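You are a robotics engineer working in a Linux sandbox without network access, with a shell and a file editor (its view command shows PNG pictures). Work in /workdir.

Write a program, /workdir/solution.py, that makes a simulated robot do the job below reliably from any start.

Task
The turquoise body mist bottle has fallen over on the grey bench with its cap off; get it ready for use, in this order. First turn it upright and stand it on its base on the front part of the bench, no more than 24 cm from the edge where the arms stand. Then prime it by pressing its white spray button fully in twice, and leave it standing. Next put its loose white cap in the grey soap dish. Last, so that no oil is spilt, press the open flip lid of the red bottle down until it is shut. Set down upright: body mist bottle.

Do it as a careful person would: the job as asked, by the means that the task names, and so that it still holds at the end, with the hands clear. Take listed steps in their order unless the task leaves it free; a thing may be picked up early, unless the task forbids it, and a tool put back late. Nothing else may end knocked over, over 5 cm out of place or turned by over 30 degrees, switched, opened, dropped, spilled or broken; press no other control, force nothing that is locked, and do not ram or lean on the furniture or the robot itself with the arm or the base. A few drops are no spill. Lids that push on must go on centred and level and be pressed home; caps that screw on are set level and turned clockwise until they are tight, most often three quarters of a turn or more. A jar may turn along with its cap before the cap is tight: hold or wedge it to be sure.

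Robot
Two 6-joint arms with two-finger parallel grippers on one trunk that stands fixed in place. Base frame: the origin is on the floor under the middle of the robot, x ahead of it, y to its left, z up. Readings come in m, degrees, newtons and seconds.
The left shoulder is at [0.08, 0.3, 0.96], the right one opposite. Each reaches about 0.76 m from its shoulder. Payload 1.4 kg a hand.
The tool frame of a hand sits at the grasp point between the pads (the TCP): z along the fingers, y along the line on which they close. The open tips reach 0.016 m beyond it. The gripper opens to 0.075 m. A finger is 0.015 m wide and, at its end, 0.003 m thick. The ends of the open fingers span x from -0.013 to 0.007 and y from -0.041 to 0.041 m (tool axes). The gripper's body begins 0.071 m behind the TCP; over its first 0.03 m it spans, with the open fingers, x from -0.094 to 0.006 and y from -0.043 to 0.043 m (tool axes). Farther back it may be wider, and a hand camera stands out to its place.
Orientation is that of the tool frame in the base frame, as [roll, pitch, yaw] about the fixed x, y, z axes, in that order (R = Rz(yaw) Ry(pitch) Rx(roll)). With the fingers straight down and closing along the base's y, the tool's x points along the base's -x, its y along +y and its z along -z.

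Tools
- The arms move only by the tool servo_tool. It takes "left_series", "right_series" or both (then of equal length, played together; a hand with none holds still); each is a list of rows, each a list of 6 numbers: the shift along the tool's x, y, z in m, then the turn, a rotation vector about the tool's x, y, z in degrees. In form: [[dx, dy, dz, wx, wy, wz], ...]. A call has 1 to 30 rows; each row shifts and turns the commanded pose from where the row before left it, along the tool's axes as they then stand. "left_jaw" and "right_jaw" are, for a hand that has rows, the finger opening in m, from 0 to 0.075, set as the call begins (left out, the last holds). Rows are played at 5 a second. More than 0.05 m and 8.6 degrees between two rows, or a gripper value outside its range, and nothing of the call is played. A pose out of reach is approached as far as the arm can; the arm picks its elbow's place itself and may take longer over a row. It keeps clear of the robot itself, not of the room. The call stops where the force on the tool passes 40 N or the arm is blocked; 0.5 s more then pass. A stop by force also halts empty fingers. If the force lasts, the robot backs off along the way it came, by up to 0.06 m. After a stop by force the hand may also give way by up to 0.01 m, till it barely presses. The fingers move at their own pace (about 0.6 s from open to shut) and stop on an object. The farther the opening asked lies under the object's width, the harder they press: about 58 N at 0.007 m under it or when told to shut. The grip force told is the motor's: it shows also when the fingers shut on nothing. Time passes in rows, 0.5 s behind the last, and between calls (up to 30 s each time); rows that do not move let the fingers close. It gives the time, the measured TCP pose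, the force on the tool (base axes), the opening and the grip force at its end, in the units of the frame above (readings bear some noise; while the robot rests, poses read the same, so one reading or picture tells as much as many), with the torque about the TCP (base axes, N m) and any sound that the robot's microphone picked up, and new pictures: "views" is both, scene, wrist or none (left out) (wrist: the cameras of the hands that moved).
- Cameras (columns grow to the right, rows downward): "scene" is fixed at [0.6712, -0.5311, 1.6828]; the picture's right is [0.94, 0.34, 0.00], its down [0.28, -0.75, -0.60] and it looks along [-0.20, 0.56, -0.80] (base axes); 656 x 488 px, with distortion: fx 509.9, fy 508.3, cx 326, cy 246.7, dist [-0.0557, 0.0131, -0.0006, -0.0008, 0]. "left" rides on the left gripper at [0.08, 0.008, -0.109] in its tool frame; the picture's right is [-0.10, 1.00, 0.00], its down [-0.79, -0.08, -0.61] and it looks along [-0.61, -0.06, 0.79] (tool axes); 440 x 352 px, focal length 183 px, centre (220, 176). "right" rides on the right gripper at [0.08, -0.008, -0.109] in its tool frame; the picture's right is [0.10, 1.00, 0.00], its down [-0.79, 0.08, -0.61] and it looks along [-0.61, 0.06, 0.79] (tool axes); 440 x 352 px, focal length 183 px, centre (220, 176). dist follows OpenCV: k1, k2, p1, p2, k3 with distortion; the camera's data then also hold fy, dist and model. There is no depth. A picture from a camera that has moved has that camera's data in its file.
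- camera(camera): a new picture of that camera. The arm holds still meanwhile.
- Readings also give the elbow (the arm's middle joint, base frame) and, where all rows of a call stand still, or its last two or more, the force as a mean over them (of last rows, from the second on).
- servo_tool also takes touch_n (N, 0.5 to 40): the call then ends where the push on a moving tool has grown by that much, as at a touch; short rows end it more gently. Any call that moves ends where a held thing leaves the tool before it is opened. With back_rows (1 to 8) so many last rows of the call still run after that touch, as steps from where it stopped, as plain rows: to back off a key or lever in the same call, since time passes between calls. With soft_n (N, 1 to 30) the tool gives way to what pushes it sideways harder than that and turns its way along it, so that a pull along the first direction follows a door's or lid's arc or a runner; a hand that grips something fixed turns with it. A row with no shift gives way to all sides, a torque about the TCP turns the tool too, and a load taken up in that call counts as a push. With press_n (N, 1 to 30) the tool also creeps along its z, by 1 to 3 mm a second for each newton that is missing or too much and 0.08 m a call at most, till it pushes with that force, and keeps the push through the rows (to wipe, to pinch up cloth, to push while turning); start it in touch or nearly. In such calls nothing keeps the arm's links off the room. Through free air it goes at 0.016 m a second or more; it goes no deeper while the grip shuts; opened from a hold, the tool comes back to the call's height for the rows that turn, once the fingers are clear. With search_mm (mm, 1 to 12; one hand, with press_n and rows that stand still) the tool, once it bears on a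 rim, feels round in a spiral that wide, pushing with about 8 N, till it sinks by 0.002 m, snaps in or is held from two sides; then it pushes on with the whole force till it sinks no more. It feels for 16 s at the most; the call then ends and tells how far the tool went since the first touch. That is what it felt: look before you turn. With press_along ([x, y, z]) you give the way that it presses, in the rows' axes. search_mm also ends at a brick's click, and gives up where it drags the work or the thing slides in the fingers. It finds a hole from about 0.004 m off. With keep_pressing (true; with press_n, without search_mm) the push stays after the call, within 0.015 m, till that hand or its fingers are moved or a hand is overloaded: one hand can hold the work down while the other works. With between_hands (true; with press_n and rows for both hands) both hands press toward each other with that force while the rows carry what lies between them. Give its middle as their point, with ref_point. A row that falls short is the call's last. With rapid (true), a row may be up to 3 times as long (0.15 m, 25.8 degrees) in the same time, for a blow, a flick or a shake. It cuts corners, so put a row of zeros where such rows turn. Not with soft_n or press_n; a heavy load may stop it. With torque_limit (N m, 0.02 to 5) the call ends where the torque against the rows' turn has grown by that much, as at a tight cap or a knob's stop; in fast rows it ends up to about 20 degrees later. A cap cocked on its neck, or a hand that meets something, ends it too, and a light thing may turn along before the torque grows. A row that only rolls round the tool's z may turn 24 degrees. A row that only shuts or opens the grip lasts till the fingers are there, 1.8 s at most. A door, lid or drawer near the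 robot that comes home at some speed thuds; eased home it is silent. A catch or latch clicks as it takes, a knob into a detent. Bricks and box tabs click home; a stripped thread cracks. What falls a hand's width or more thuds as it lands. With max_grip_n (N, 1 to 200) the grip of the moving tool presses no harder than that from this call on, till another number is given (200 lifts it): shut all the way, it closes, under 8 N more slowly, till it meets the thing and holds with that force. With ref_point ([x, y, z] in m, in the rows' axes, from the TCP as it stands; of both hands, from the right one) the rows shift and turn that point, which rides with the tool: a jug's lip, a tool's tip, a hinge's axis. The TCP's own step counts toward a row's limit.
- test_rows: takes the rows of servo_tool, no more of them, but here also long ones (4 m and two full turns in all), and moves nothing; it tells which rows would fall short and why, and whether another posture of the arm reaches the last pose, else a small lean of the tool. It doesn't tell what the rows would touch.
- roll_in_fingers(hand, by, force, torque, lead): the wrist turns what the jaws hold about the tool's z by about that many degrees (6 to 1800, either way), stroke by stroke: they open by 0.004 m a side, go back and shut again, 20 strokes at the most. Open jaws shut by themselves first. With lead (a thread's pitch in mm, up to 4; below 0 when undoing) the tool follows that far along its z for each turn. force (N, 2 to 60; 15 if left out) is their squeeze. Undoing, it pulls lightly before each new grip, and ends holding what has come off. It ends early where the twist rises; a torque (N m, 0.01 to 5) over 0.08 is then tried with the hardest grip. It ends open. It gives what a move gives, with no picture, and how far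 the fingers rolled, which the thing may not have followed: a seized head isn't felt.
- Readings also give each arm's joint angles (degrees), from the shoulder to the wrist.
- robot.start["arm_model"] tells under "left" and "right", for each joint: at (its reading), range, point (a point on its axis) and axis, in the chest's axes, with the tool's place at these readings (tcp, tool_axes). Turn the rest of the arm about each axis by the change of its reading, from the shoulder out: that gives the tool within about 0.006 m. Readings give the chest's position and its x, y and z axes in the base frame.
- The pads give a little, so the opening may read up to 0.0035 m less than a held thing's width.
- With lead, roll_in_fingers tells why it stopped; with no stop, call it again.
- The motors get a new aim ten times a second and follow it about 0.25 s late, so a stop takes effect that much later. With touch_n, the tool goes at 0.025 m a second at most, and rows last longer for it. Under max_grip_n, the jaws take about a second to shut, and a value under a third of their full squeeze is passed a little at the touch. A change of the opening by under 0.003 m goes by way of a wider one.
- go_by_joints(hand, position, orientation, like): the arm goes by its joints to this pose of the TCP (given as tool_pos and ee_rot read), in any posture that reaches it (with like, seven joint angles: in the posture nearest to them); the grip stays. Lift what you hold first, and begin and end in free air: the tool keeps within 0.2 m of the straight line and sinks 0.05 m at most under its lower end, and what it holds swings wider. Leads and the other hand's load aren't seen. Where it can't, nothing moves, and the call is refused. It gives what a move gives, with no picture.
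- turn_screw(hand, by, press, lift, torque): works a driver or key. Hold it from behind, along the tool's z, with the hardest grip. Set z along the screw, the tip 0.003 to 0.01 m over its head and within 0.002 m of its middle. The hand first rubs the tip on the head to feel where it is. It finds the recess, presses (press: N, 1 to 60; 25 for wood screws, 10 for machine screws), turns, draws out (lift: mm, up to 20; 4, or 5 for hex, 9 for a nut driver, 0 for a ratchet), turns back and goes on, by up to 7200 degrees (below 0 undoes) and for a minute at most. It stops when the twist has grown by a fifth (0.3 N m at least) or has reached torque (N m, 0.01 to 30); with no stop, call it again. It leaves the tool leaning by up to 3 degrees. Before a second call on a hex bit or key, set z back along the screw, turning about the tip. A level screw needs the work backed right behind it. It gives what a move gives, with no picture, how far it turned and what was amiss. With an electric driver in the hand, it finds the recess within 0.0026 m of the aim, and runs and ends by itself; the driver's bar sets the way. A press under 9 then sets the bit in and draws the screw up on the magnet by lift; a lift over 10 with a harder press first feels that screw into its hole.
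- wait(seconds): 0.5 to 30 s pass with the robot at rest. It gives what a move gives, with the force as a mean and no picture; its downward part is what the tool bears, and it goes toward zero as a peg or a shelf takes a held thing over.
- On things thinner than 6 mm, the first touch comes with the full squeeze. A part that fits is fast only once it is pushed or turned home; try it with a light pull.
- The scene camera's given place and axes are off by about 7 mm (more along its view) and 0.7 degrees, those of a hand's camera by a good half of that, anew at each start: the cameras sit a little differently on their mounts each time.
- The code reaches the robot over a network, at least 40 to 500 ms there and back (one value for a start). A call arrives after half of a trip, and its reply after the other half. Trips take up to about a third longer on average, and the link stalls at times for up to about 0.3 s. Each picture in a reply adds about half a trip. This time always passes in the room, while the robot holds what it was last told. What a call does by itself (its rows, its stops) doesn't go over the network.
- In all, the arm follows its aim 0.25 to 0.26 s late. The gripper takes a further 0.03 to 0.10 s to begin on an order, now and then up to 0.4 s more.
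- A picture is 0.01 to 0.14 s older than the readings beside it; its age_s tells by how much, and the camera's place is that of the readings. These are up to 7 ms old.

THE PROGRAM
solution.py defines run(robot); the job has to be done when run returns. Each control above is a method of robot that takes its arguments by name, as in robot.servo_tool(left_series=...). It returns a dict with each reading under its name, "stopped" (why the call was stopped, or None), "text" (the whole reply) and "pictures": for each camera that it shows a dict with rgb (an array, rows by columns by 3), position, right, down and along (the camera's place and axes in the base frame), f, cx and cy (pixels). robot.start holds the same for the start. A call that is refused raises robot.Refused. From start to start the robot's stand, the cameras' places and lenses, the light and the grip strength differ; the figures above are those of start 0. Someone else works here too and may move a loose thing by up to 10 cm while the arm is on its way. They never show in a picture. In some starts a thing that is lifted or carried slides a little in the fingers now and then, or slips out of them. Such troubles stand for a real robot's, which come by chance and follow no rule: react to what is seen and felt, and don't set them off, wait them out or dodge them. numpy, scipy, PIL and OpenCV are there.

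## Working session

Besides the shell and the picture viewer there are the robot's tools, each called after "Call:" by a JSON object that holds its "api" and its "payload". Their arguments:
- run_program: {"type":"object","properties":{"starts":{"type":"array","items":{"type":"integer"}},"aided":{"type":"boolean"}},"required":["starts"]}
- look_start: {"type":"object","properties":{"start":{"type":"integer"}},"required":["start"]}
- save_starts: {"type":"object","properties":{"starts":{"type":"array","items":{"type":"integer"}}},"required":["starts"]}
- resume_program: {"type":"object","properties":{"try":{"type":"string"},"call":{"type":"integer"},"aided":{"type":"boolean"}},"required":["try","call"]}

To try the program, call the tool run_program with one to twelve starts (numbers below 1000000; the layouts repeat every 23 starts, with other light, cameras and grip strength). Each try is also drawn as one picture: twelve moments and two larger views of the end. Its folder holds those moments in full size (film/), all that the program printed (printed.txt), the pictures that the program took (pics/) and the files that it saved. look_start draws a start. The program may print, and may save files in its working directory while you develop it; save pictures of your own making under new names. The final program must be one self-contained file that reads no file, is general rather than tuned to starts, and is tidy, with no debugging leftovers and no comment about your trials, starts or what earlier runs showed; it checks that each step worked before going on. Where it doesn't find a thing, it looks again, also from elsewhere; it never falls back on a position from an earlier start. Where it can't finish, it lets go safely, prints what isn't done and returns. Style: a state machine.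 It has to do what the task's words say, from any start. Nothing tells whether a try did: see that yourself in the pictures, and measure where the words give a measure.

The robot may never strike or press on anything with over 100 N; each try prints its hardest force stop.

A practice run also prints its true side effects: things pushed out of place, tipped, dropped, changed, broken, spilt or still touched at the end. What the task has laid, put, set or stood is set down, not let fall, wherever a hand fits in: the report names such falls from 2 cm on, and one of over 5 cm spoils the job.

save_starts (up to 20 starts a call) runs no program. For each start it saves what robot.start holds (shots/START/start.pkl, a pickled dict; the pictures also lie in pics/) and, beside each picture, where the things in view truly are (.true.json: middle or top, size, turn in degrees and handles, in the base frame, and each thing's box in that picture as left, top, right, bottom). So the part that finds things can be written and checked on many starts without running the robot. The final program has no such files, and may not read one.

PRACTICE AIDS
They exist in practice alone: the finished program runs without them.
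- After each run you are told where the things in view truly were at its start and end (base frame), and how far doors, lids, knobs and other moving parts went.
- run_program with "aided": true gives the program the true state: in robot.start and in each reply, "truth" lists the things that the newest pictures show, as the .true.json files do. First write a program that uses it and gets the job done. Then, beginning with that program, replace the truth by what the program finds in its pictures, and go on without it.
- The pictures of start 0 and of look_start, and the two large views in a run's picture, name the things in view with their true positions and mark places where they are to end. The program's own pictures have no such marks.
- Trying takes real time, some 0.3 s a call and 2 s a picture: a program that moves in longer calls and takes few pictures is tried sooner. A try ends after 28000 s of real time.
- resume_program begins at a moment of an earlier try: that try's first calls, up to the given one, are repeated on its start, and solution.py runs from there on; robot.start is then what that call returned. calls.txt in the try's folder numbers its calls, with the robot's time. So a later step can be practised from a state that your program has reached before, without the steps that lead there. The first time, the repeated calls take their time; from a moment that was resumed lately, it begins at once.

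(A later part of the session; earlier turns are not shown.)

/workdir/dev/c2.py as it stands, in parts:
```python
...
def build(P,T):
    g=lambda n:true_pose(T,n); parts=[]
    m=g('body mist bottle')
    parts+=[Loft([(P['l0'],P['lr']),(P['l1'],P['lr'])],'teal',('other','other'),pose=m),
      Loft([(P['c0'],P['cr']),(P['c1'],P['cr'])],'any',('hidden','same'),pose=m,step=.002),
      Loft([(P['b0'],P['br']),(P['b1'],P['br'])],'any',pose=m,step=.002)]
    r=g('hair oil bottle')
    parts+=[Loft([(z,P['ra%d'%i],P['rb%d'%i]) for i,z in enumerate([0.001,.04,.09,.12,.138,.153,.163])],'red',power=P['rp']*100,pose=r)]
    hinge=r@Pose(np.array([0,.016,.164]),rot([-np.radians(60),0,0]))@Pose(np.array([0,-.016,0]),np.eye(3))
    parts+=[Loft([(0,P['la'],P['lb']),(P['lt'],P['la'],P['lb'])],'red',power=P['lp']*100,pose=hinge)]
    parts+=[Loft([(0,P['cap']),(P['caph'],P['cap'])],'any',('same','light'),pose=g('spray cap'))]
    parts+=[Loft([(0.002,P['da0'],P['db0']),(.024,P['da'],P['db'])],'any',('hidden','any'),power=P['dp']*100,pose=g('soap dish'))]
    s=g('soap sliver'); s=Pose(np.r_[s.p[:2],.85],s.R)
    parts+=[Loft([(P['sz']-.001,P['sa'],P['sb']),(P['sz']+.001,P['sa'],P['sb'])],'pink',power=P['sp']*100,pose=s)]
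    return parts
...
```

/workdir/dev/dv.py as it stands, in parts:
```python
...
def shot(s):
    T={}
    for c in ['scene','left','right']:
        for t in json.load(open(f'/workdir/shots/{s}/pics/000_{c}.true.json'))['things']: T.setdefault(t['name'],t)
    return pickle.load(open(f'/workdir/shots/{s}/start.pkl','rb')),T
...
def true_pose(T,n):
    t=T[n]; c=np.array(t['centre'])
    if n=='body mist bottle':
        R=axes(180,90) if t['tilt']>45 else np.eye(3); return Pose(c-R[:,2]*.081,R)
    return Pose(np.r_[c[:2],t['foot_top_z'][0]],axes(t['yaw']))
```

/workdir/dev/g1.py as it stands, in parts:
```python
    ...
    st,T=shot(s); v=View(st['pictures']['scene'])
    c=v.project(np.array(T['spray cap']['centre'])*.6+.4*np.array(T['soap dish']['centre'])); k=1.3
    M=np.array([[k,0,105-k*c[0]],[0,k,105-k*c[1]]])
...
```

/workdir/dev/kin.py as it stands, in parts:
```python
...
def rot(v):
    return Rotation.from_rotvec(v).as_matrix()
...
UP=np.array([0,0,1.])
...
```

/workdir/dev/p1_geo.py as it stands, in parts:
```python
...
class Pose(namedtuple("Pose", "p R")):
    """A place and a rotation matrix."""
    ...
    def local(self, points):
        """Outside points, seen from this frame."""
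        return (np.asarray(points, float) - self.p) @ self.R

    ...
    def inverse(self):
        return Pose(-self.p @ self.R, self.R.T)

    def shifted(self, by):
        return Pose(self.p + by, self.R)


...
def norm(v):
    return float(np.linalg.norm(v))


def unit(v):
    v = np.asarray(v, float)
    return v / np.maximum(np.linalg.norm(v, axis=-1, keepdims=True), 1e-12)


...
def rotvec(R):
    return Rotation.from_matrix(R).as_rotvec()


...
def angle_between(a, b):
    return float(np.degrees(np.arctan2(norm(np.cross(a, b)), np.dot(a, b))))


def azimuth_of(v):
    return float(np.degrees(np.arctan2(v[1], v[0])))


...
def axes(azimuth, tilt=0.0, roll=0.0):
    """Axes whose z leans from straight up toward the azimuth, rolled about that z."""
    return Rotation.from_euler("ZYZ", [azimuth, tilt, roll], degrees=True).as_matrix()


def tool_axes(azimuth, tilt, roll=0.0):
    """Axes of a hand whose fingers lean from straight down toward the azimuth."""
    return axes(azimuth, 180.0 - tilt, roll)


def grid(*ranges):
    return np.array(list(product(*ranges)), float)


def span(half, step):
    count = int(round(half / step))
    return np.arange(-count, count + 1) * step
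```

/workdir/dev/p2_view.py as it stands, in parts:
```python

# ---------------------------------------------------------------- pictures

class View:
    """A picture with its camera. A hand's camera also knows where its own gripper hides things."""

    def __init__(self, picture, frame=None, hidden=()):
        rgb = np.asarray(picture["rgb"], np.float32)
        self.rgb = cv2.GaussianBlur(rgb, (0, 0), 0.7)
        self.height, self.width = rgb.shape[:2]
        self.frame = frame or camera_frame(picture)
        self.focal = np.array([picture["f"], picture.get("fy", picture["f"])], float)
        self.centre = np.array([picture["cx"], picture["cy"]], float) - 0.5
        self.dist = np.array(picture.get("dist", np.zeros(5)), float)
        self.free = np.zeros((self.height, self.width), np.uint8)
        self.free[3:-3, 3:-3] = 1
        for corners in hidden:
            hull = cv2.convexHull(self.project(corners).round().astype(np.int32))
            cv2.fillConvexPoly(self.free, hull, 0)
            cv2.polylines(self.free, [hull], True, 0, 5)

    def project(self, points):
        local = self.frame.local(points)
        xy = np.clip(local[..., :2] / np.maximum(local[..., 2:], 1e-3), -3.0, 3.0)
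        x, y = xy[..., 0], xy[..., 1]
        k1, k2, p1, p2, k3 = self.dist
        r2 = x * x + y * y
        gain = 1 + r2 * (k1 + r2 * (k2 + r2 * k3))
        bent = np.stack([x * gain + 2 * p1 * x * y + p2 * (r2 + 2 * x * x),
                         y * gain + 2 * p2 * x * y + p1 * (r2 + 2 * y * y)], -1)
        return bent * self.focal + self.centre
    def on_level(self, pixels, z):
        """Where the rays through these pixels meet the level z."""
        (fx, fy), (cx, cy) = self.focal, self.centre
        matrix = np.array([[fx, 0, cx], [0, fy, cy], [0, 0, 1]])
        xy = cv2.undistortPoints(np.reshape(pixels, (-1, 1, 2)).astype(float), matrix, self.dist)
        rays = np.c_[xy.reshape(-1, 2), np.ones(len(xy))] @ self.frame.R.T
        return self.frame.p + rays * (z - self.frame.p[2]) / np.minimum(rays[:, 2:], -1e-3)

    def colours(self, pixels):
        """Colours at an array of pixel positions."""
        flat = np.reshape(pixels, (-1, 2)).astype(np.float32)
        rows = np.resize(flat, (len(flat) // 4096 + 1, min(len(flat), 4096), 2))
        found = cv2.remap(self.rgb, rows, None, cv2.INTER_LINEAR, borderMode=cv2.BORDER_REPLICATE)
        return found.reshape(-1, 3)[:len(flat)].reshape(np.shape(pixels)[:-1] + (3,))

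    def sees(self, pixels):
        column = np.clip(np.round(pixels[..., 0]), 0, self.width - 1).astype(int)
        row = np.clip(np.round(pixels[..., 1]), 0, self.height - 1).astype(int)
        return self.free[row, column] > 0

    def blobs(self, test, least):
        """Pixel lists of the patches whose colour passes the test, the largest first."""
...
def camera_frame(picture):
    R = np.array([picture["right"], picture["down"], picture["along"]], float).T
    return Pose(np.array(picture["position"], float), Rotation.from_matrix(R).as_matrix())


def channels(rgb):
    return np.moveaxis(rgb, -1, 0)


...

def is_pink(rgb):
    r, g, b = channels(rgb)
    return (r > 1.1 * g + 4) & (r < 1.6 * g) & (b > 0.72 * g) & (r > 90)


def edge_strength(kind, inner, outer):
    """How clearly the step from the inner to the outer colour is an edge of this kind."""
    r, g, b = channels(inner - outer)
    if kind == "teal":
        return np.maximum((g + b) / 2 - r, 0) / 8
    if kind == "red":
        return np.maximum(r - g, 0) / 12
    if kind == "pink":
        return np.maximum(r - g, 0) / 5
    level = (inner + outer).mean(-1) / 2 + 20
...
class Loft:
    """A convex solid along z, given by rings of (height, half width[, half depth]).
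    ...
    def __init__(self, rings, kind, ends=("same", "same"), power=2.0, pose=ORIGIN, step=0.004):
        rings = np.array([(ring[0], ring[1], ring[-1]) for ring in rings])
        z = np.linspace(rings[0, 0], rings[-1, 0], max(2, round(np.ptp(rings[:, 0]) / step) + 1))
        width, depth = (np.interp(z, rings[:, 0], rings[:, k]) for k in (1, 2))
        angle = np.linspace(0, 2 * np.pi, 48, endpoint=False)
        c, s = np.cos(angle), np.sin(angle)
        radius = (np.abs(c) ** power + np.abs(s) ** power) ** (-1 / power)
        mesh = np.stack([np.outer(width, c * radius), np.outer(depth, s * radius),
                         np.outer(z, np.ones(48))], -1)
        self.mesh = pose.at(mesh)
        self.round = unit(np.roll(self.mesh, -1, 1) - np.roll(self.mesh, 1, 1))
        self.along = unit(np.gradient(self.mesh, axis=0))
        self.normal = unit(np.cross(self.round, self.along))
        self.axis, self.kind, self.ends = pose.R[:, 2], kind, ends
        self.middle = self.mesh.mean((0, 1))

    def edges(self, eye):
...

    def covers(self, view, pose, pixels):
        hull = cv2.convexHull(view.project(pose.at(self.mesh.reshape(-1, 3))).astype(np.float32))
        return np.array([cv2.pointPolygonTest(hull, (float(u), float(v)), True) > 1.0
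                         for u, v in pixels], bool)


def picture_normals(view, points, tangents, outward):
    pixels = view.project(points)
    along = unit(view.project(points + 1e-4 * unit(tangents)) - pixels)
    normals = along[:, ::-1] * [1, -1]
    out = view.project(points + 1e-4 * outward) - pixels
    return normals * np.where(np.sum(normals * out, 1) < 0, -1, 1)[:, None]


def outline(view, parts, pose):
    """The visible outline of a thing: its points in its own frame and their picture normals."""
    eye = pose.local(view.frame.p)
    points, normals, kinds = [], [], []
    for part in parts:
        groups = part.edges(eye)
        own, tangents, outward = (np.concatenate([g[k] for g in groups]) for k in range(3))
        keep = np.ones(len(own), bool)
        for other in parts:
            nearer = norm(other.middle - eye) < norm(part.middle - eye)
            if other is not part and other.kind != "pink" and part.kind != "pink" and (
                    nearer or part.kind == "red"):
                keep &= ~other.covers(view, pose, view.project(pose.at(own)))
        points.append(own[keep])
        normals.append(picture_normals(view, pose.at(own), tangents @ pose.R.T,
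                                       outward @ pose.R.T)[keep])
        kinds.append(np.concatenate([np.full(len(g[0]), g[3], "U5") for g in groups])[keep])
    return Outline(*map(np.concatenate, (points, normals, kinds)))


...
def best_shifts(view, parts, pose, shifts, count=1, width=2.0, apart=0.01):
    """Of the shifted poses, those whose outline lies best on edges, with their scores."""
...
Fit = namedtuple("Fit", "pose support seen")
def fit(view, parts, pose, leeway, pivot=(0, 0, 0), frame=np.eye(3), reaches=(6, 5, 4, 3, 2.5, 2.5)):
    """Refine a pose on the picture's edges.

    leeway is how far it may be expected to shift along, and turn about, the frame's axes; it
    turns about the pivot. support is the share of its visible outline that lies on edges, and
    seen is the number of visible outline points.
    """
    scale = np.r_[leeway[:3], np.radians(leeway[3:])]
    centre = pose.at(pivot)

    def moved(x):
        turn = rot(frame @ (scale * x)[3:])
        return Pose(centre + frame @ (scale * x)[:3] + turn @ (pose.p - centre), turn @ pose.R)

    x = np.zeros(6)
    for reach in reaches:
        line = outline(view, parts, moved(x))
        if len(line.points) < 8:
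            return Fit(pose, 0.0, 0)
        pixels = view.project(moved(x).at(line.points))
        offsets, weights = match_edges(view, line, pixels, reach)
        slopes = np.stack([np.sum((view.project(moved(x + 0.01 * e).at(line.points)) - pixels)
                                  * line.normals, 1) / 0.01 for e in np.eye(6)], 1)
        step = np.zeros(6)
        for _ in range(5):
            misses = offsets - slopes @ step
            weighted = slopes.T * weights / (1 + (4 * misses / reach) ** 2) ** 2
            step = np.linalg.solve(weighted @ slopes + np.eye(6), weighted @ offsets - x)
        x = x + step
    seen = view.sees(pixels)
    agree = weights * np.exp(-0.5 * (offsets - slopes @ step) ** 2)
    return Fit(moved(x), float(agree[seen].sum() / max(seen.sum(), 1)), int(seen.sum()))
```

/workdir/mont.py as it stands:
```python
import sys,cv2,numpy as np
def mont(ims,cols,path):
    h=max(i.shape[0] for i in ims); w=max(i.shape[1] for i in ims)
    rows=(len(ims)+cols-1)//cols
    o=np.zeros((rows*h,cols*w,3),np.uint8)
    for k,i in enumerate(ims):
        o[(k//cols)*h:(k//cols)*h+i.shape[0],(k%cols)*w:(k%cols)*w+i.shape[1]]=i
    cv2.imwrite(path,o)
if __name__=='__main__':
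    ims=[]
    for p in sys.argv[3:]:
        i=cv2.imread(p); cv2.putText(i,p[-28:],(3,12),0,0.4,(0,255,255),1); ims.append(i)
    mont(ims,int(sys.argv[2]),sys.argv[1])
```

View /workdir/tmp/a.png

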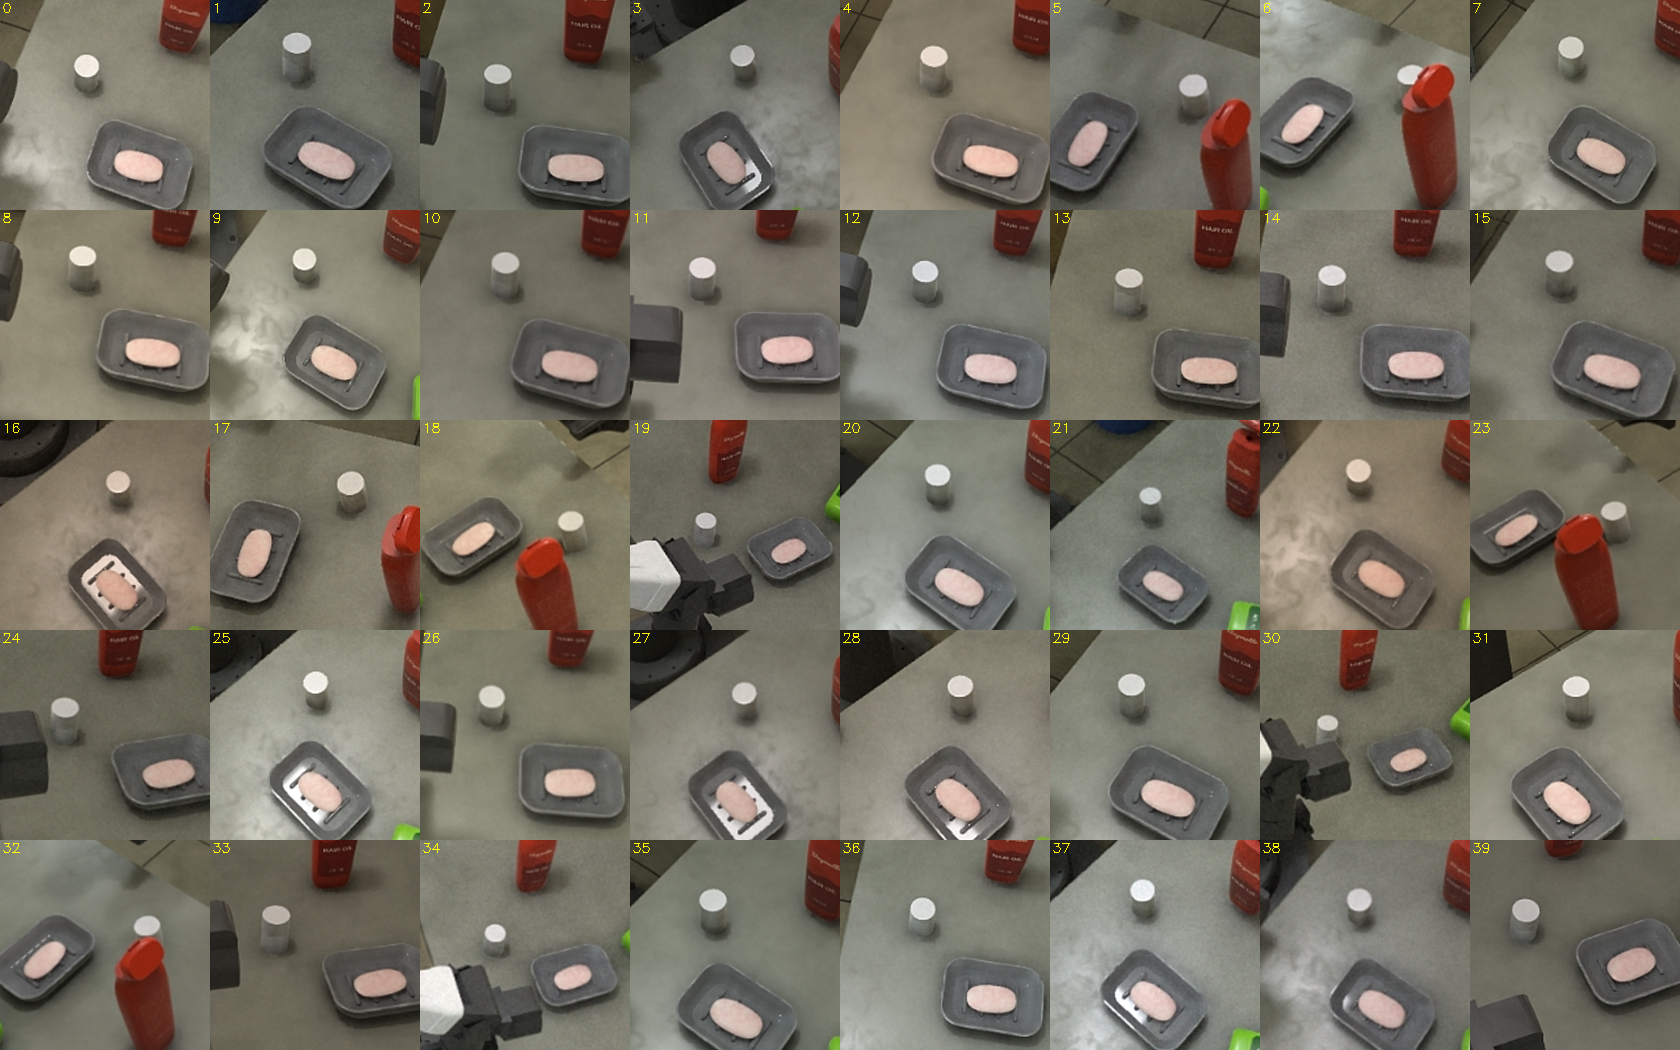

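```bash
cd /workdir/dev; python3 - <<'E'
import re
s=open('p2_view.py').read()
s=s.replace('''    """A picture with its camera. A hand's camera also knows where its own gripper hides things."""

    def __init__(self, picture, frame=None, hidden=()):''','''    """A picture with its camera. hidden lists the corners of solids that stand in its way."""

    def __init__(self, picture, frame=None, hidden=()):''')
s=s.replace('''            cv2.polylines(self.free, [hull], True, 0, 5)
''','''            cv2.polylines(self.free, [hull], True, 0, 5)
        self.balance()

    def balance(self):
        """Take the colour cast out, so that the bench looks grey."""
        pixels = self.project(grid(0.7 + span(0.16, 0.02), span(0.5, 0.02), [BENCH_Z]))
        samples = self.colours(pixels)[self.sees(pixels)] + 1
        if len(samples) >= 30:
            cast = np.median(samples / samples.mean(1, keepdims=True), 0)
            self.rgb = self.rgb / np.clip(cast, 0.85, 1.15).astype(np.float32)
''')
s=s.replace('''def is_pink(rgb):
    r, g, b = channels(rgb)
    return (r > 1.1 * g + 4) & (r < 1.6 * g) & (b > 0.72 * g) & (r > 90)
''','''def is_pink(rgb):
    r, g, b = channels(rgb)
    return (r > 1.07 * g + 3) & (r < 1.6 * g) & (b > 0.85 * g) & stands_out(rgb)


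def is_white(rgb):
    return (np.ptp(rgb, axis=-1) < 0.2 * rgb.max(-1)) & stands_out(rgb)


def stands_out(rgb):
    """Where a picture is brighter than the surroundings."""
    level = np.clip(rgb.mean(-1), 0, 255).astype(np.uint8)
    return level > 1.2 * cv2.medianBlur(level, 61)
''')
old=s[s.index("    def covers(self"):s.index("def picture_normals")]
s=s.replace(old,'''
def covered(hull_pixels, pixels, margin=1.0):
    """Which pixels lie inside the hull of the others by more than the margin."""
    hull = cv2.convexHull(hull_pixels.astype(np.float32))[:, 0]
    inward = unit(np.roll(hull, -1, 0) - hull)[:, ::-1] * [-1, 1]
    return (pixels @ inward.T - np.sum(hull * inward, 1)).min(1) > margin


''')
old=s[s.index("        keep = np.ones(len(own), bool)"):s.index("        points.append(own[keep])")]
s=s.replace(old,'''        keep = np.ones(len(own), bool)
        for other in parts:
            if other is not part and other.hides(part, eye):
                keep &= ~covered(view.project(pose.at(other.corners)), view.project(pose.at(own)))
''')
s=s.replace('''        self.middle = self.mesh.mean((0, 1))
''','''        self.corners = self.mesh.reshape(-1, 3)
        self.middle = self.corners.mean(0)

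    def hides(self, other, eye):
        """Whether the other part's edges are lost where this part lies behind or before them."""
        if "pink" in (self.kind, other.kind):
            return False
        return other.kind == "red" or norm(self.middle - eye) < norm(other.middle - eye)
''')
open('p2_view.py','w').write(s)
E
cat > p3_things.py <<'E'


# ---------------------------------------------------------------- the things

MIST_RADIUS, MIST_HEIGHT = 0.0225, 0.181
CAP_RADIUS, CAP_HEIGHT = 0.0162, 0.049
SOAP_TOP = 0.016
HINGE = np.array([0.0, 0.016, 0.164])
LID_THICKNESS = 0.0116

MIST_PARTS = [
    Loft([(0.0072, MIST_RADIUS), (0.130, MIST_RADIUS)], "teal", ("other", "other")),
    Loft([(0.140, 0.0125), (0.161, 0.0125)], "any", ("hidden", "same"), step=0.002),
    Loft([(0.168, 0.008), (MIST_HEIGHT, 0.008)], "any", step=0.002)]
CAP_RINGS = [(0.0, CAP_RADIUS), (CAP_HEIGHT, CAP_RADIUS)]
DISH_PARTS = [
    Loft([(0.002, 0.0493, 0.0331), (0.024, 0.0622, 0.0452)], "any", ("hidden", "any"), 4.8),
    Loft([(0.012, 0.0301, 0.0172), (0.014, 0.0301, 0.0172)], "pink", power=2.6)]
OIL_BODY = Loft([(0.001, 0.0234, 0.0137), (0.04, 0.0272, 0.0172), (0.09, 0.0289, 0.0179),
                 (0.12, 0.0301, 0.0179), (0.138, 0.0284, 0.0173), (0.153, 0.0239, 0.0143),
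                 (0.163, 0.0234, 0.0125)], "red", power=3.1)


def oil_parts(opening):
    """The red bottle with its lid open by this angle."""
    lid = Pose(HINGE, rot([-np.radians(opening), 0, 0])) @ ORIGIN.shifted([0, -HINGE[1], 0])
    rings = [(0.0, 0.0229, 0.015), (LID_THICKNESS, 0.0229, 0.015)]
    return [OIL_BODY, Loft(rings, "red", power=2.6, pose=lid)]


# A way to rest: the parts seen, the thing's height over the bench and its tilt, the azimuths
# worth trying, and the point of the thing on which the patch of its colour is centred.
Stance = namedtuple("Stance", "parts lift tilt azimuths marker")
# radius and height bound the thing; slack is how far its patch may lie from its marker.
Thing = namedtuple("Thing", "name colour stances radius height slack")
Sighting = namedtuple("Sighting", "thing stance pose support seen")

MIST = Thing("body mist bottle", is_teal, [
    Stance(MIST_PARTS, 0.0, 0, [0], (0, 0, 0.07)),
    Stance(MIST_PARTS, MIST_RADIUS, 90, range(0, 360, 12), (0, 0, 0.07))],
    MIST_RADIUS, MIST_HEIGHT, 0.04)
CAP = Thing("cap", is_white, [
    Stance([Loft(CAP_RINGS, "any", ("same", "light"), step=0.003)], 0.0, 0, [0], (0, 0, 0.045)),
    Stance([Loft(CAP_RINGS, "light", step=0.003)], CAP_RADIUS, 90, range(0, 180, 20), (0, 0, 0.025))],
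    CAP_RADIUS, CAP_HEIGHT, 0.018)
DISH = Thing("soap dish", is_pink, [
    Stance(DISH_PARTS, 0.0, 0, range(0, 180, 12), (0, 0, 0.014))], 0.07, 0.024, 0.025)
OIL = Thing("red bottle", is_red, [
    Stance(oil_parts(opening), 0.0, 0, range(0, 360 if opening else 180, 20), (0, 0, 0.095))
    for opening in (0, 60)], 0.032, 0.2, 0.04)


def in_work_area(p):
    return 0.4 < p[0] < 1.0 and abs(p[1]) < 0.65


def middle_of(sighting):
    return sighting.pose.at([0, 0, sighting.thing.height / 2])


def refine(view, thing, stance, pose, loose):
    """Fit a thing near a pose. With loose its height and tilt may be off too, as a hand sees it."""
    level, lean = (0.012, 3.0) if loose else (0.003, 0.7)
    symmetric = len(stance.azimuths) == 1
    leeway = (0.015, 0.015, level, lean, lean, 0.1 if symmetric else 10.0)
    found = fit(view, stance.parts, pose, leeway, pivot=(0, 0, thing.height / 2))
    return Sighting(thing, stance, *found)


def merit(sighting):
    """The support of a sighting, less where much of the thing is out of sight."""
    return sighting.support * min(1.0, 0.3 + sighting.seen)


def search(view, thing, loose=False):
    """Sightings of a thing at the patches of its colour, the best first."""
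    sightings = []
    for blob in view.blobs(thing.colour, 20)[:25]:
        guesses = []
        for stance in thing.stances:
            for azimuth in stance.azimuths:
                pose = Pose(np.zeros(3), axes(azimuth, stance.tilt))
                marker = pose.at(stance.marker)
                spot = view.on_level(blob.mean(0), BENCH_Z + stance.lift + marker[2])[0]
                scale = view.focal[0] / norm(spot - view.frame.p)
                share = len(blob) / (2 * thing.radius * thing.height * scale ** 2)
                if in_work_area(spot) and 0.08 < share < 2.0:
                    steps = span(thing.slack, max(0.003, 2.0 / scale))
                    guesses += [(score, stance, moved) for score, moved in best_shifts(
                        view, stance.parts, pose.shifted(spot - marker), grid(steps, steps, [0]))]
        guesses.sort(key=lambda guess: -guess[0])
        sightings += [refine(view, thing, stance, pose, loose) for _, stance, pose in guesses[:4]]
    return sorted(sightings, key=merit, reverse=True)
E
python3 - <<'E'
s=open('/workdir/dev/p2_view.py').read()
s=s.replace('''seen is the number of visible outline points.''','''seen is the share of its outline that is visible.''')
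s=s.replace("return Fit(pose, 0.0, 0)","return Fit(pose, 0.0, 0.0)").replace("int(seen.sum()))","float(seen.mean()))")
open('/workdir/dev/p2_view.py','w').write(s)
E
cat > g2.py <<'E'
from dv import *
import time
from multiprocessing import Pool
cv2.setNumThreads(1)
N={MIST.name:'body mist bottle',CAP.name:'spray cap',DISH.name:'soap dish',OIL.name:'hair oil bottle'}
def one(s):
    st,T=shot(s); v=View(st['pictures']['scene']); out=f'{s:2d}'
    for th in (MIST,CAP,DISH,OIL):
        t0=time.process_time(); S=search(v,th); tp=true_pose(T,N[th.name])
        if not S: out+=' | none'; continue
        b=S[0]; e=(b.pose.p-tp.p)*1000
        ang=angle_between(b.pose.R[:,2],tp.R[:,2]) if th in(MIST,CAP) else (azimuth_of(b.pose.R[:,0])-azimuth_of(tp.R[:,0])+90)%(180 if th is DISH else 360)-90
        other=[merit(x) for x in S if norm(middle_of(x)-middle_of(b))>.04]
        out+=' | %d %.2f(%.2f) %4.0f %4.0f a%4.0f %.1fs'%(th.stances.index(b.stance),merit(b),max(other+[0]),e[0],e[1],ang,time.process_time()-t0)
    return out
if __name__=='__main__':
    with Pool(2) as p:
        for o in p.imap(one,range(int(sys.argv[1]),int(sys.argv[2]))): print(o)
E
OMP_NUM_THREADS=1 python3 g2.py 0 40
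```

```text
 0 | 1 0.89(0.00)    4   -4 a   0 0.2s | 0 0.79(0.58)    3   -5 a   0 0.5s | 0 0.68(0.44)    2   -5 a   1 0.2s | 1 0.77(0.00)    3   -5 a  -1 0.3s
 1 | 1 0.77(0.00)  -18    8 a   1 0.3s | 0 0.68(0.65)  -15    5 a   0 0.6s | 0 0.68(0.00)  -13    5 a   1 0.1s | 1 0.73(0.00)  -16    8 a   2 0.3s
 2 | 1 0.78(0.52)    6  -27 a   1 0.3s | 0 0.74(0.56)    4  -19 a   0 0.6s | 0 0.70(0.42)    2  -16 a   1 0.2s | 1 0.75(0.00)    3  -18 a  -0 0.3s
 3 | 1 0.87(0.00)  -10    5 a   1 0.2s | 0 0.77(0.53)   -3    4 a   0 0.4s | 0 0.66(0.00)   -3    6 a   6 0.1s | 1 0.64(0.00)   -5    5 a   1 0.3s
 4 | 1 0.80(0.47)    9    7 a   1 0.2s | 0 0.67(0.60)   10    5 a   0 0.5s | 0 0.68(0.00)    9    7 a   0 0.1s | 1 0.78(0.00)    9    9 a   1 0.2s
 5 | 1 0.83(0.36)   12    4 a   1 0.3s | 0 0.68(0.58)   14    5 a   0 0.4s | 0 0.67(0.00)   14    5 a   0 0.1s | 1 0.62(0.00)   12    5 a  -1 0.3s
 6 | 1 0.83(0.48)   -0    4 a   1 0.3s | 0 0.58(0.49)   -6    3 a   0 0.5s | 0 0.79(0.00)   -6    0 a   0 0.1s | 1 0.68(0.00)   -3    2 a  -3 0.3s
 7 | 1 0.85(0.00)   -1   22 a   0 0.2s | 0 0.70(0.51)   -1   17 a   0 0.5s | 0 0.68(0.00)   -0   17 a   3 0.1s | 1 0.74(0.00)   -1   19 a  -1 0.3s
 8 | 1 0.86(0.50)   -3   25 a   1 0.2s | 0 0.70(0.57)   -0   22 a   0 0.5s | 0 0.69(0.00)    0   21 a   2 0.1s | 1 0.78(0.00)   -1   24 a  -0 0.2s
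 9 | 1 0.86(0.00)   -7   16 a   0 0.2s | 0 0.76(0.58)   -8   15 a   0 0.5s | 0 0.67(0.00)   -9   14 a   4 0.1s | 1 0.76(0.00)   -8   14 a  -0 0.2s
10 | 1 0.79(0.43)    2   19 a   0 0.2s | 0 0.65(0.58)    2    9 a   0 0.5s | 0 0.66(0.00)    4    6 a   0 0.1s | 1 0.74(0.00)    4    8 a  -1 0.2s
11 | 1 0.89(0.00)   -5   15 a   2 0.2s | 0 0.70(0.56)   -1   12 a   0 0.7s | 0 0.70(0.49)    0   12 a   7 0.2s | 1 0.78(0.00)   -2   15 a   0 0.2s
12 | 1 0.88(0.00)    6    1 a   0 0.2s | 0 0.74(0.62)    5    2 a   0 0.6s | 0 0.73(0.50)    4    2 a   1 0.2s | 1 0.76(0.00)    5    1 a  -1 0.2s
13 | 1 0.86(0.57)    8  -14 a   1 0.2s | 0 0.68(0.57)    5  -10 a   0 0.5s | 0 0.70(0.00)    4   -9 a  -0 0.1s | 1 0.78(0.00)    5  -10 a   0 0.2s
14 | 1 0.89(0.48)   -9   -3 a   2 0.3s | 0 0.71(0.55)   -3   -6 a   0 0.5s | 0 0.71(0.00)   -1   -4 a   3 0.1s | 1 0.77(0.00)   -4   -2 a   1 0.3s
15 | 1 0.78(0.45)    4    8 a   1 0.2s | 0 0.71(0.60)    2    8 a   0 0.4s | 0 0.67(0.38)    1    6 a   2 0.2s | 1 0.74(0.00)    2    8 a  -1 0.2s
16 | 1 0.86(0.00)   11   12 a   0 0.3s | 0 0.71(0.51)   13   10 a   0 0.6s | 0 0.60(0.00)   13   11 a   6 0.1s | 1 0.68(0.00)   12   10 a   1 0.3s
17 | 1 0.82(0.46)   -8   -5 a   0 0.3s | 0 0.74(0.55)  -10   -5 a   0 0.3s | 0 0.72(0.00)  -11   -5 a   4 0.1s | 1 0.62(0.00)   -9   -4 a  -2 0.3s
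18 | 1 0.83(0.00)    0   12 a   1 0.3s | 0 0.74(0.54)    2   19 a   0 0.5s | 0 0.66(0.00)    0   20 a   1 0.1s | 1 0.76(0.00)   -1   15 a   1 0.3s
19 | 1 0.79(0.00)  -11  -27 a   0 0.2s | 0 0.75(0.68)  -10  -24 a   0 0.4s | 0 0.76(0.00)  -11  -24 a   1 0.1s | 1 0.74(0.00)  -10  -25 a   0 0.2s
20 | 1 0.84(0.00)    1   -2 a   1 0.2s | 0 0.68(0.56)   -0    2 a   0 0.6s | 0 0.66(0.39)   -2    3 a   6 0.2s | 1 0.73(0.00)   -2    2 a  -2 0.3s
21 | 1 0.83(0.00)   14  -22 a   1 0.2s | 1 0.72(0.69)  326  623 a  90 0.6s | 0 0.66(0.38)   12  -14 a   6 0.2s | 1 0.69(0.00)   10  -15 a  -2 0.2s
22 | 1 0.84(0.00)   -3   12 a   1 0.2s | 0 0.74(0.54)   -4   12 a   0 0.5s | 0 0.56(0.00)   -5   10 a   0 0.1s | 1 0.71(0.00)   -4   10 a  -0 0.3s
23 | 1 0.83(0.00)   -3    4 a   1 0.3s | 0 0.73(0.63)   -0    2 a   0 0.5s | 0 0.68(0.00)    1    3 a   2 0.1s | 1 0.68(0.00)   -0    2 a  -3 0.3s
24 | 1 0.82(0.00)   -1  -12 a   1 0.2s | 0 0.69(0.58)   -4  -10 a   0 0.7s | 0 0.71(0.49)   -4   -8 a   0 0.2s | 1 0.74(0.00)   -2   -8 a  -0 0.2s
25 | 1 0.87(0.00)   -9   11 a   1 0.2s | 0 0.74(0.67)   -5    7 a   0 0.4s | 0 0.69(0.42)   -4    8 a   6 0.2s | 1 0.73(0.00)   -6    8 a   1 0.3s
26 | 1 0.90(0.00)   -3   -2 a   1 0.2s | 0 0.76(0.58)   -5   -1 a   0 0.6s | 0 0.73(0.49)   -6   -2 a   1 0.3s | 1 0.76(0.00)   -5   -1 a   1 0.4s
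27 | 1 0.85(0.00)   15    3 a   1 0.2s | 0 0.65(0.49)   11    3 a   0 0.4s | 0 0.66(0.00)   10    2 a   5 0.1s | 1 0.68(0.00)   12    2 a  -0 0.4s
28 | 1 0.86(0.00)   10   21 a   1 0.3s | 0 0.74(0.58)   12   13 a   0 0.6s | 0 0.67(0.00)   13   13 a   6 0.1s | 1 0.74(0.00)   12   15 a   1 0.3s
29 | 1 0.86(0.00)  -12   -4 a   0 0.3s | 0 0.67(0.65)  -11   -5 a   0 0.7s | 0 0.68(0.41)  -11   -6 a   3 0.2s | 1 0.73(0.00)  -12   -5 a  -2 0.2s
30 | 1 0.75(0.00)  -14  -16 a   1 0.2s | 0 0.71(0.68)  -16  -11 a   0 0.7s | 0 0.71(0.45)  -18  -11 a   1 0.2s | 1 0.71(0.00)  -16  -12 a   3 0.2s
31 | 1 0.83(0.00)    4   -6 a   1 0.4s | 0 0.69(0.56)    2   -4 a   0 0.9s | 0 0.67(0.00)    1   -4 a   5 0.2s | 1 0.74(0.00)    1   -5 a  -1 0.4s
32 | 1 0.81(0.00)   -2    0 a   0 0.3s | 0 0.62(0.60)    0    4 a   0 0.5s | 0 0.70(0.00)   -1    4 a   2 0.1s | 1 0.71(0.00)   -2    2 a  -1 0.3s
33 | 1 0.81(0.00)   -3  -11 a   1 0.3s | 0 0.73(0.56)   -2   -8 a   0 0.9s | 0 0.69(0.00)   -2   -7 a   1 0.2s | 1 0.75(0.00)   -1   -6 a  -2 0.3s
34 | 1 0.83(0.00)   -5  -19 a   1 0.2s | 0 0.75(0.65)   -6  -17 a   0 0.5s | 0 0.74(0.46)   -7  -17 a   1 0.4s | 1 0.77(0.00)   -6  -18 a   1 0.2s
35 | 1 0.85(0.00)   -8  -20 a   0 0.2s | 0 0.70(0.58)   -8  -17 a   0 0.5s | 0 0.66(0.00)   -7  -17 a   7 0.1s | 1 0.68(0.00)   -8  -17 a   1 0.3s
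36 | 1 0.91(0.00)    7   -4 a   0 0.3s | 0 0.74(0.61)    5   -4 a   0 0.8s | 0 0.74(0.00)    4   -5 a   1 0.2s | 1 0.77(0.00)    5   -5 a  -0 0.4s
37 | 1 0.87(0.00)  -12    1 a   1 0.2s | 0 0.71(0.60)  -15    1 a   0 0.6s | 0 0.69(0.41)  -15   -0 a   3 0.2s | 1 0.76(0.00)  -14   -1 a  -0 0.3s
38 | 1 0.86(0.00)   -0    4 a   1 0.4s | 0 0.72(0.60)    3    1 a   0 0.8s | 0 0.64(0.41)    4    1 a   5 0.3s | 1 0.72(0.00)    3    2 a   1 0.4s
39 | 1 0.85(0.00)   -4   20 a   1 0.3s | 0 0.74(0.55)   -6   13 a   0 1.0s | 0 0.77(0.00)   -7   11 a   2 0.2s | 1 0.72(0.00)   -4   15 a  -2 0.3s
```

```bash
cd /workdir/dev; cat > p4_arm.py <<'E'


# ---------------------------------------------------------------- the arms

JOINTS = [0, 1, 3, 4, 5, 6]
STIFFNESS = np.array([80.0, 80.0, 80.0, 10.0, 10.0, 10.0])     # N m per radian
FRICTION = np.radians([0.18, 0.68, 0.46, 0.35, 0.35, 0.35])     # lead that sets a joint going
WIDE_OPEN = 0.075
FINGERTIP = np.array([0.0045, 0.0, 0.0145])                     # the shut tips' lower corner

# Balls that fill a hand, as x, y, z and radius in its tool frame; a finger's y starts at its pad.
FINGER_BALLS = np.array([(-0.003, 0.001, 0.006, 0.010), (-0.010, 0.003, -0.015, 0.016),
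                         (-0.022, 0.008, -0.045, 0.028)])
PALM_BALLS = np.array([(x, y, -0.095, 0.03) for x in (-0.02, -0.068) for y in (-0.025, 0.025)]
                      + [(-0.044, 0, -0.14, 0.045), (0.04, 0, -0.125, 0.015),
                         (0.08, 0, -0.118, 0.018)])


class Setback(Exception):
    """A step has not gone as planned."""


class Fingers:
    """The outline of the open fingers, as their own camera sees it."""

    INNER = [(0.0041, 0.0136), (-0.0036, 0.014), (-0.0101, 0.008), (-0.0236, -0.0095),
             (-0.034, -0.0275)]
    OUTER = [(0.0004, 0.0149), (0.0027, 0.0138), (0.0074, -0.0122), (0.0148, -0.0296),
             (0.0199, -0.042)]

    def __init__(self, gap):
        self.groups = []
        shares = np.linspace(0.1, 0.9, 5)[:, None]
        for side in (-1, 1):
            inner = np.array([(x, side * gap / 2, z) for x, z in self.INNER])
            outer = np.array([(0.006, side * (gap / 2 + y), z) for y, z in self.OUTER])
            for corners, outward in ((inner, (-1.0, 0.0, 1.0)), (outer, (0.0, side, 0.6))):
                self.groups += [(a + shares * (b - a), np.tile(b - a, (5, 1)),
                                 np.tile(outward, (5, 1)), "dark")
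                                for a, b in zip(corners, corners[1:])]

    def edges(self, _eye):
        return self.groups


def turn_about(axis, a, b):
    """The angle about an axis that takes a to b, in radians."""
    return np.arctan2(axis @ np.cross(a, b), a @ b - (a @ axis) * (b @ axis))


class Chain:
    """The kinematics of one arm: a swing, three pitch joints, a yaw and a roll."""

    def __init__(self, start, side):
        model = start["arm_model"][side]
        chest = Pose(np.array(start["chest position"], float), np.array(start["chest axes"], float).T)
        tool = Rotation.from_matrix(np.transpose(model["tool_axes"])).as_matrix()
        self.zero = np.radians(model["at"])[JOINTS]
        self.low, self.high = np.radians(model["range"])[JOINTS].T
        self.axis = unit(np.array(model["axis"])[JOINTS] @ chest.R.T)
        self.point = chest.at(np.array(model["point"])[JOINTS])
        self.tool = chest @ Pose(np.array(model["tcp"], float), tool)
        self.wrist = self.point[5] + self.axis[5] * (self.axis[5] @ (self.point[4] - self.point[5]))

    def frames(self, q):
        """The tool's pose, and each joint's axis and a point on it."""
        motion, joint_axes, points = ORIGIN, [], []
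        for axis, point, turn in zip(self.axis, self.point, rot(self.axis * (q - self.zero)[:, None])):
            joint_axes.append(motion.R @ axis)
            points.append(motion.at(point))
            motion = motion @ Pose(point - turn @ point, turn)
        return motion @ self.tool, np.array(joint_axes), np.array(points)

    def pose(self, q):
        return self.frames(q)[0]

    def angles(self, pose):
        """The joint angles for a tool pose; the arm is stretched where that is out of reach."""
        axis, point, normal = self.axis, self.point, self.axis[1]
        motion = pose @ self.tool.inverse()
        wrist = motion.at(self.wrist) - point[0]
        swing = turn_about(axis[0], self.wrist - point[0], wrist)
        back = rot(-swing * axis[0])
        R, wrist = back @ motion.R, point[0] + back @ wrist
        pointing = R @ axis[5]
        ahead, across = unit(axis[5] - normal * (normal @ axis[5])), np.clip(pointing @ normal, -1, 1)
        yaw = turn_about(axis[4], axis[5], across * normal + np.sqrt(1 - across ** 2) * ahead)
        pitch = turn_about(normal, ahead, pointing)
        pitched = rot(pitch * normal)
        roll = turn_about(axis[5], axis[4], (pitched @ rot(yaw * axis[4])).T @ R @ axis[4])
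        upper, fore = point[2] - point[1], point[3] - point[2]
        reach = wrist - pitched @ (self.wrist - point[3]) - point[1]
        cosine = (reach @ reach - upper @ upper - fore @ fore) / (2 * norm(upper) * norm(fore))
        elbow = np.arccos(np.clip(cosine, -1, 1)) - turn_about(normal, upper, fore)
        shoulder = turn_about(normal, upper + rot(elbow * normal) @ fore, reach)
        return self.zero + [swing, shoulder, elbow, pitch - shoulder - elbow, yaw, roll]

    def margin(self, q):
        """How many degrees a posture keeps from the joints' limits and from a stretched elbow."""
        upper, fore = np.diff(self.point[1:4], axis=0)
        bend = turn_about(self.axis[1], upper, fore) + q[2] - self.zero[2]
        return float(np.degrees(min(np.min(q - self.low), np.min(self.high - q), bend - 0.2)))

    def lead(self, q, force):
        """By how much the joints must be led to push down with a force at the fingertips."""
        tool, joint_axes, points = self.frames(q)
        return np.cross(joint_axes, tool.at(FINGERTIP) - points) @ (-force * UP) / STIFFNESS

    def balls(self, q, gap):
        """Balls that fill the hand and the arm, as rows of x, y, z and radius."""
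        tool, _, points = self.frames(q)
        finger = FINGER_BALLS + [0, gap / 2, 0, 0]
        hand = np.r_[finger, finger * [1, -1, 1, 1], PALM_BALLS]
        links = np.r_[np.linspace(points[1], points[2], 5), np.linspace(points[2], points[3], 5)[1:],
                      points[4:]]
        return np.r_[np.c_[tool.at(hand[:, :3]), hand[:, 3]], np.c_[links, np.full(len(links), 0.042)]]

    def bend(self, start, end):
        """Postures on the straight way between two, in joint space."""
        count = max(np.degrees(np.abs(end - start)).max() / 4.0,
                    norm(self.pose(end).p - self.pose(start).p) / 0.02, 1.0)
        return list(np.linspace(start, end, int(np.ceil(count)) + 1)[1:])

    def line(self, start, end, step=0.012):
        """Postures that take the tool straight from one pose to another."""
        turn = rotvec(end.R @ start.R.T)
        count = int(np.ceil(max(norm(end.p - start.p) / step, np.degrees(norm(turn)) / 3.0, 1.0)))
        return [self.angles(Pose(start.p + share * (end.p - start.p), rot(share * turn) @ start.R))
                for share in np.arange(1, count + 1) / count]


class Arm:
    """One arm: its readings, its commanded posture and its camera."""

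    def __init__(self, robot, side):
        self.robot, self.side = robot, side
        self.chain = Chain(robot.start, side)
        self.read(robot.start)
        self.aim = self.q.copy()
        self.bias = np.zeros(6)
        self.sounds = []
        self.mount = self.find_mount(robot.start["pictures"][side])

    def read(self, reply):
        turn = Rotation.from_euler("xyz", reply[self.side + "_ee_rot"], degrees=True)
        self.pose = Pose(np.array(reply[self.side + "_tool_pos"], float), turn.as_matrix())
        self.q = self.chain.angles(self.pose)
        self.gap = reply[self.side + "_finger_gap"]

    def find_mount(self, picture):
        """The camera's pose in the tool frame, set right by where it sees the fingers."""
        given = self.pose.inverse() @ camera_frame(picture)
        view, fingers = View(picture, given), [Fingers(self.gap)]
        shifts = grid(span(0.012, 0.0015), span(0.012, 0.0015), span(0.015, 0.003)) @ given.R.T
        _, rough = best_shifts(view, fingers, ORIGIN, shifts)[0]
        found = fit(view, fingers, rough, (0.004,) * 3 + (0.01, 0.01, 0.3), frame=given.R)
        return found.pose.inverse() @ given if found.support > 0.5 else given

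    def view(self):
        """A new picture from the hand's camera, with the gripper masked."""
        picture = self.robot.camera(camera=self.side)["pictures"][self.side]
        finger = np.array([(0.007, 0, 0.018), (-0.013, 0, 0.018), (0.007, 0.004, 0.018),
                           (0.007, 0.03, -0.06), (0.007, 0, -0.07), (-0.06, 0, -0.07),
                           (-0.06, 0.03, -0.07)]) + [0, self.gap / 2, 0]
        palm = grid((0.008, -0.09), (-0.06, 0.06), (-0.058, -0.14))
        hidden = [self.pose.at(corners) for corners in (finger, finger * [1, -1, 1], palm)]
        return View(picture, self.pose @ self.mount, hidden)

    def azimuth_to(self, point):
        return azimuth_of(point - self.chain.point[0])

    def play(self, aims, jaw=None, **options):
        """Command these joint angles, one a row, and wait for the arm to come to rest."""
        if jaw is not None:
            options[self.side + "_jaw"] = jaw
        aims = list(aims) + [aims[-1]]
        self.sounds = []
        for first in range(0, len(aims), 30):
            poses = [self.chain.pose(q) for q in [self.aim] + aims[first:first + 30]]
            rows = [np.r_[a.local(b.p), np.degrees(rotvec(a.R.T @ b.R))].tolist()
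                    for a, b in zip(poses, poses[1:])]
            reply = self.robot.servo_tool(**{self.side + "_series": rows}, **options)
            self.read(reply)
            self.sounds.append(str(reply.get("heard", "")))
            self.aim = self.q.copy() if reply["stopped"] else aims[first:first + 30][-1]
            if reply["stopped"]:
                raise Setback(f"the {self.side} arm was stopped: {reply['stopped']}")

    def heard_click(self):
        return any("click" in sound for sound in self.sounds)

    def follow(self, path, free=True, **options):
        """Go through these postures, each joint led by its friction and its standing error.

        In free air that error is learnt from where the arm comes to rest.
        """
        before, aims = self.q, []
        drag = np.clip(self.aim - self.q - self.bias, -FRICTION, FRICTION)
        steps = np.diff([before] + list(path), axis=0)
        for q, step in zip(path, steps):
            drag = np.where(np.abs(step) > 5e-4, FRICTION * np.sign(step), drag)
            aims.append(q + self.bias + drag)
        self.play(aims, **options)
        if free:
            lead = self.aim - self.q
            moved = np.abs(self.q - before) > 5e-4
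            self.bias = np.where(moved, lead - drag, np.clip(self.bias, lead - FRICTION, lead + FRICTION))

    def settle(self, pose, within=0.0012):
        """Correct the last small miss of a pose."""
        for _ in range(4):
            if norm(self.pose.p - pose.p) < within:
                break
            self.follow([self.chain.angles(pose)])

    def glide(self, pose, step=0.012, **options):
        """Go straight to a pose."""
        path = self.chain.line(self.pose, pose, step)
        if min(map(self.chain.margin, path)) < min(1.0, self.chain.margin(self.q)):
            raise Setback(f"the {self.side} arm cannot reach that far")
        self.follow(path, **options)

    def grip(self, jaw, force=200):
        """Set the fingers while the arm holds still."""
        self.play([self.aim] * 5, jaw, max_grip_n=force)
E
cat > k3.py <<'E'
from dv import *
import time
st,T=shot(0); C=Chain(st,'left'); D=Chain(st,'right')
rng=np.random.default_rng(0); worst=0
t=time.time()
for i in range(500):
    for c in (C,D):
        q=np.radians([rng.uniform(-60,60),rng.uniform(-10,90),rng.uniform(20,150),rng.uniform(-80,80),rng.uniform(10,170),rng.uniform(-115,115)])
        p=c.pose(q); q2=c.angles(p); e=norm(c.pose(q2).p-p.p)
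        if p.p[0]>.3 and abs(q2-q).max()<.5: worst=max(worst,e)
        elif p.p[0]>.3: print('far',np.degrees(q).round(),np.degrees(q2).round())
print(worst,(time.time()-t)/1000)
up,fo=np.diff(C.point[1:4],axis=0); print(np.degrees(turn_about(C.axis[1],up,fo)),np.degrees(C.zero))
for off in((0,0),(.05,.05),(0,.05)):
  for c,n in((C,'L'),(D,'R')):
    p=np.array([.67+off[0],-.06+off[1],1.03]); az=azimuth_of(p-c.point[0])
    print(off,n,[(t,round(c.margin(c.angles(Pose(p-tool_axes(az,t)@FINGERTIP,tool_axes(az,t)))))) for t in(50,55,60,65,70,75,80,85,90)])
E
python3 k3.py | tail -20
```

```text
far [-24.  32.  24. -60. 117.  34.] [-24.  32.  24. 300. 117.  34.]
far [ -2.  10.  55. -73. 103. -17.] [ -2.  10.  55. 287. 103. -17.]
far [ -5.  21.  31. -52. 105. -97.] [ -5.  21.  31. 308. 105. -97.]
far [-16.  22.  23. -47.  54.   1.] [-16.  22.  23. 313.  54.   1.]
5.6707557648933016e-05 0.0003284149169921875
79.55561770887365 [ 0.27 26.63 93.31 59.93 90.29 -0.25]
(0, 0) L [(50, -11), (55, -11), (60, -11), (65, -11), (70, 9), (75, 25), (80, 35), (85, 42), (90, 48)]
(0, 0) R [(50, -11), (55, -11), (60, 17), (65, 32), (70, 43), (75, 51), (80, 58), (85, 61), (90, 51)]
(0.05, 0.05) L [(50, -11), (55, -11), (60, -11), (65, -11), (70, -11), (75, 7), (80, 22), (85, 31), (90, 38)]
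(0.05, 0.05) R [(50, -11), (55, -11), (60, -11), (65, -11), (70, -11), (75, 16), (80, 28), (85, 36), (90, 42)]
(0, 0.05) L [(50, -11), (55, -11), (60, -11), (65, 12), (70, 28), (75, 39), (80, 46), (85, 53), (90, 55)]
(0, 0.05) R [(50, -11), (55, -11), (60, -11), (65, 20), (70, 33), (75, 43), (80, 50), (85, 56), (90, 54)]
```

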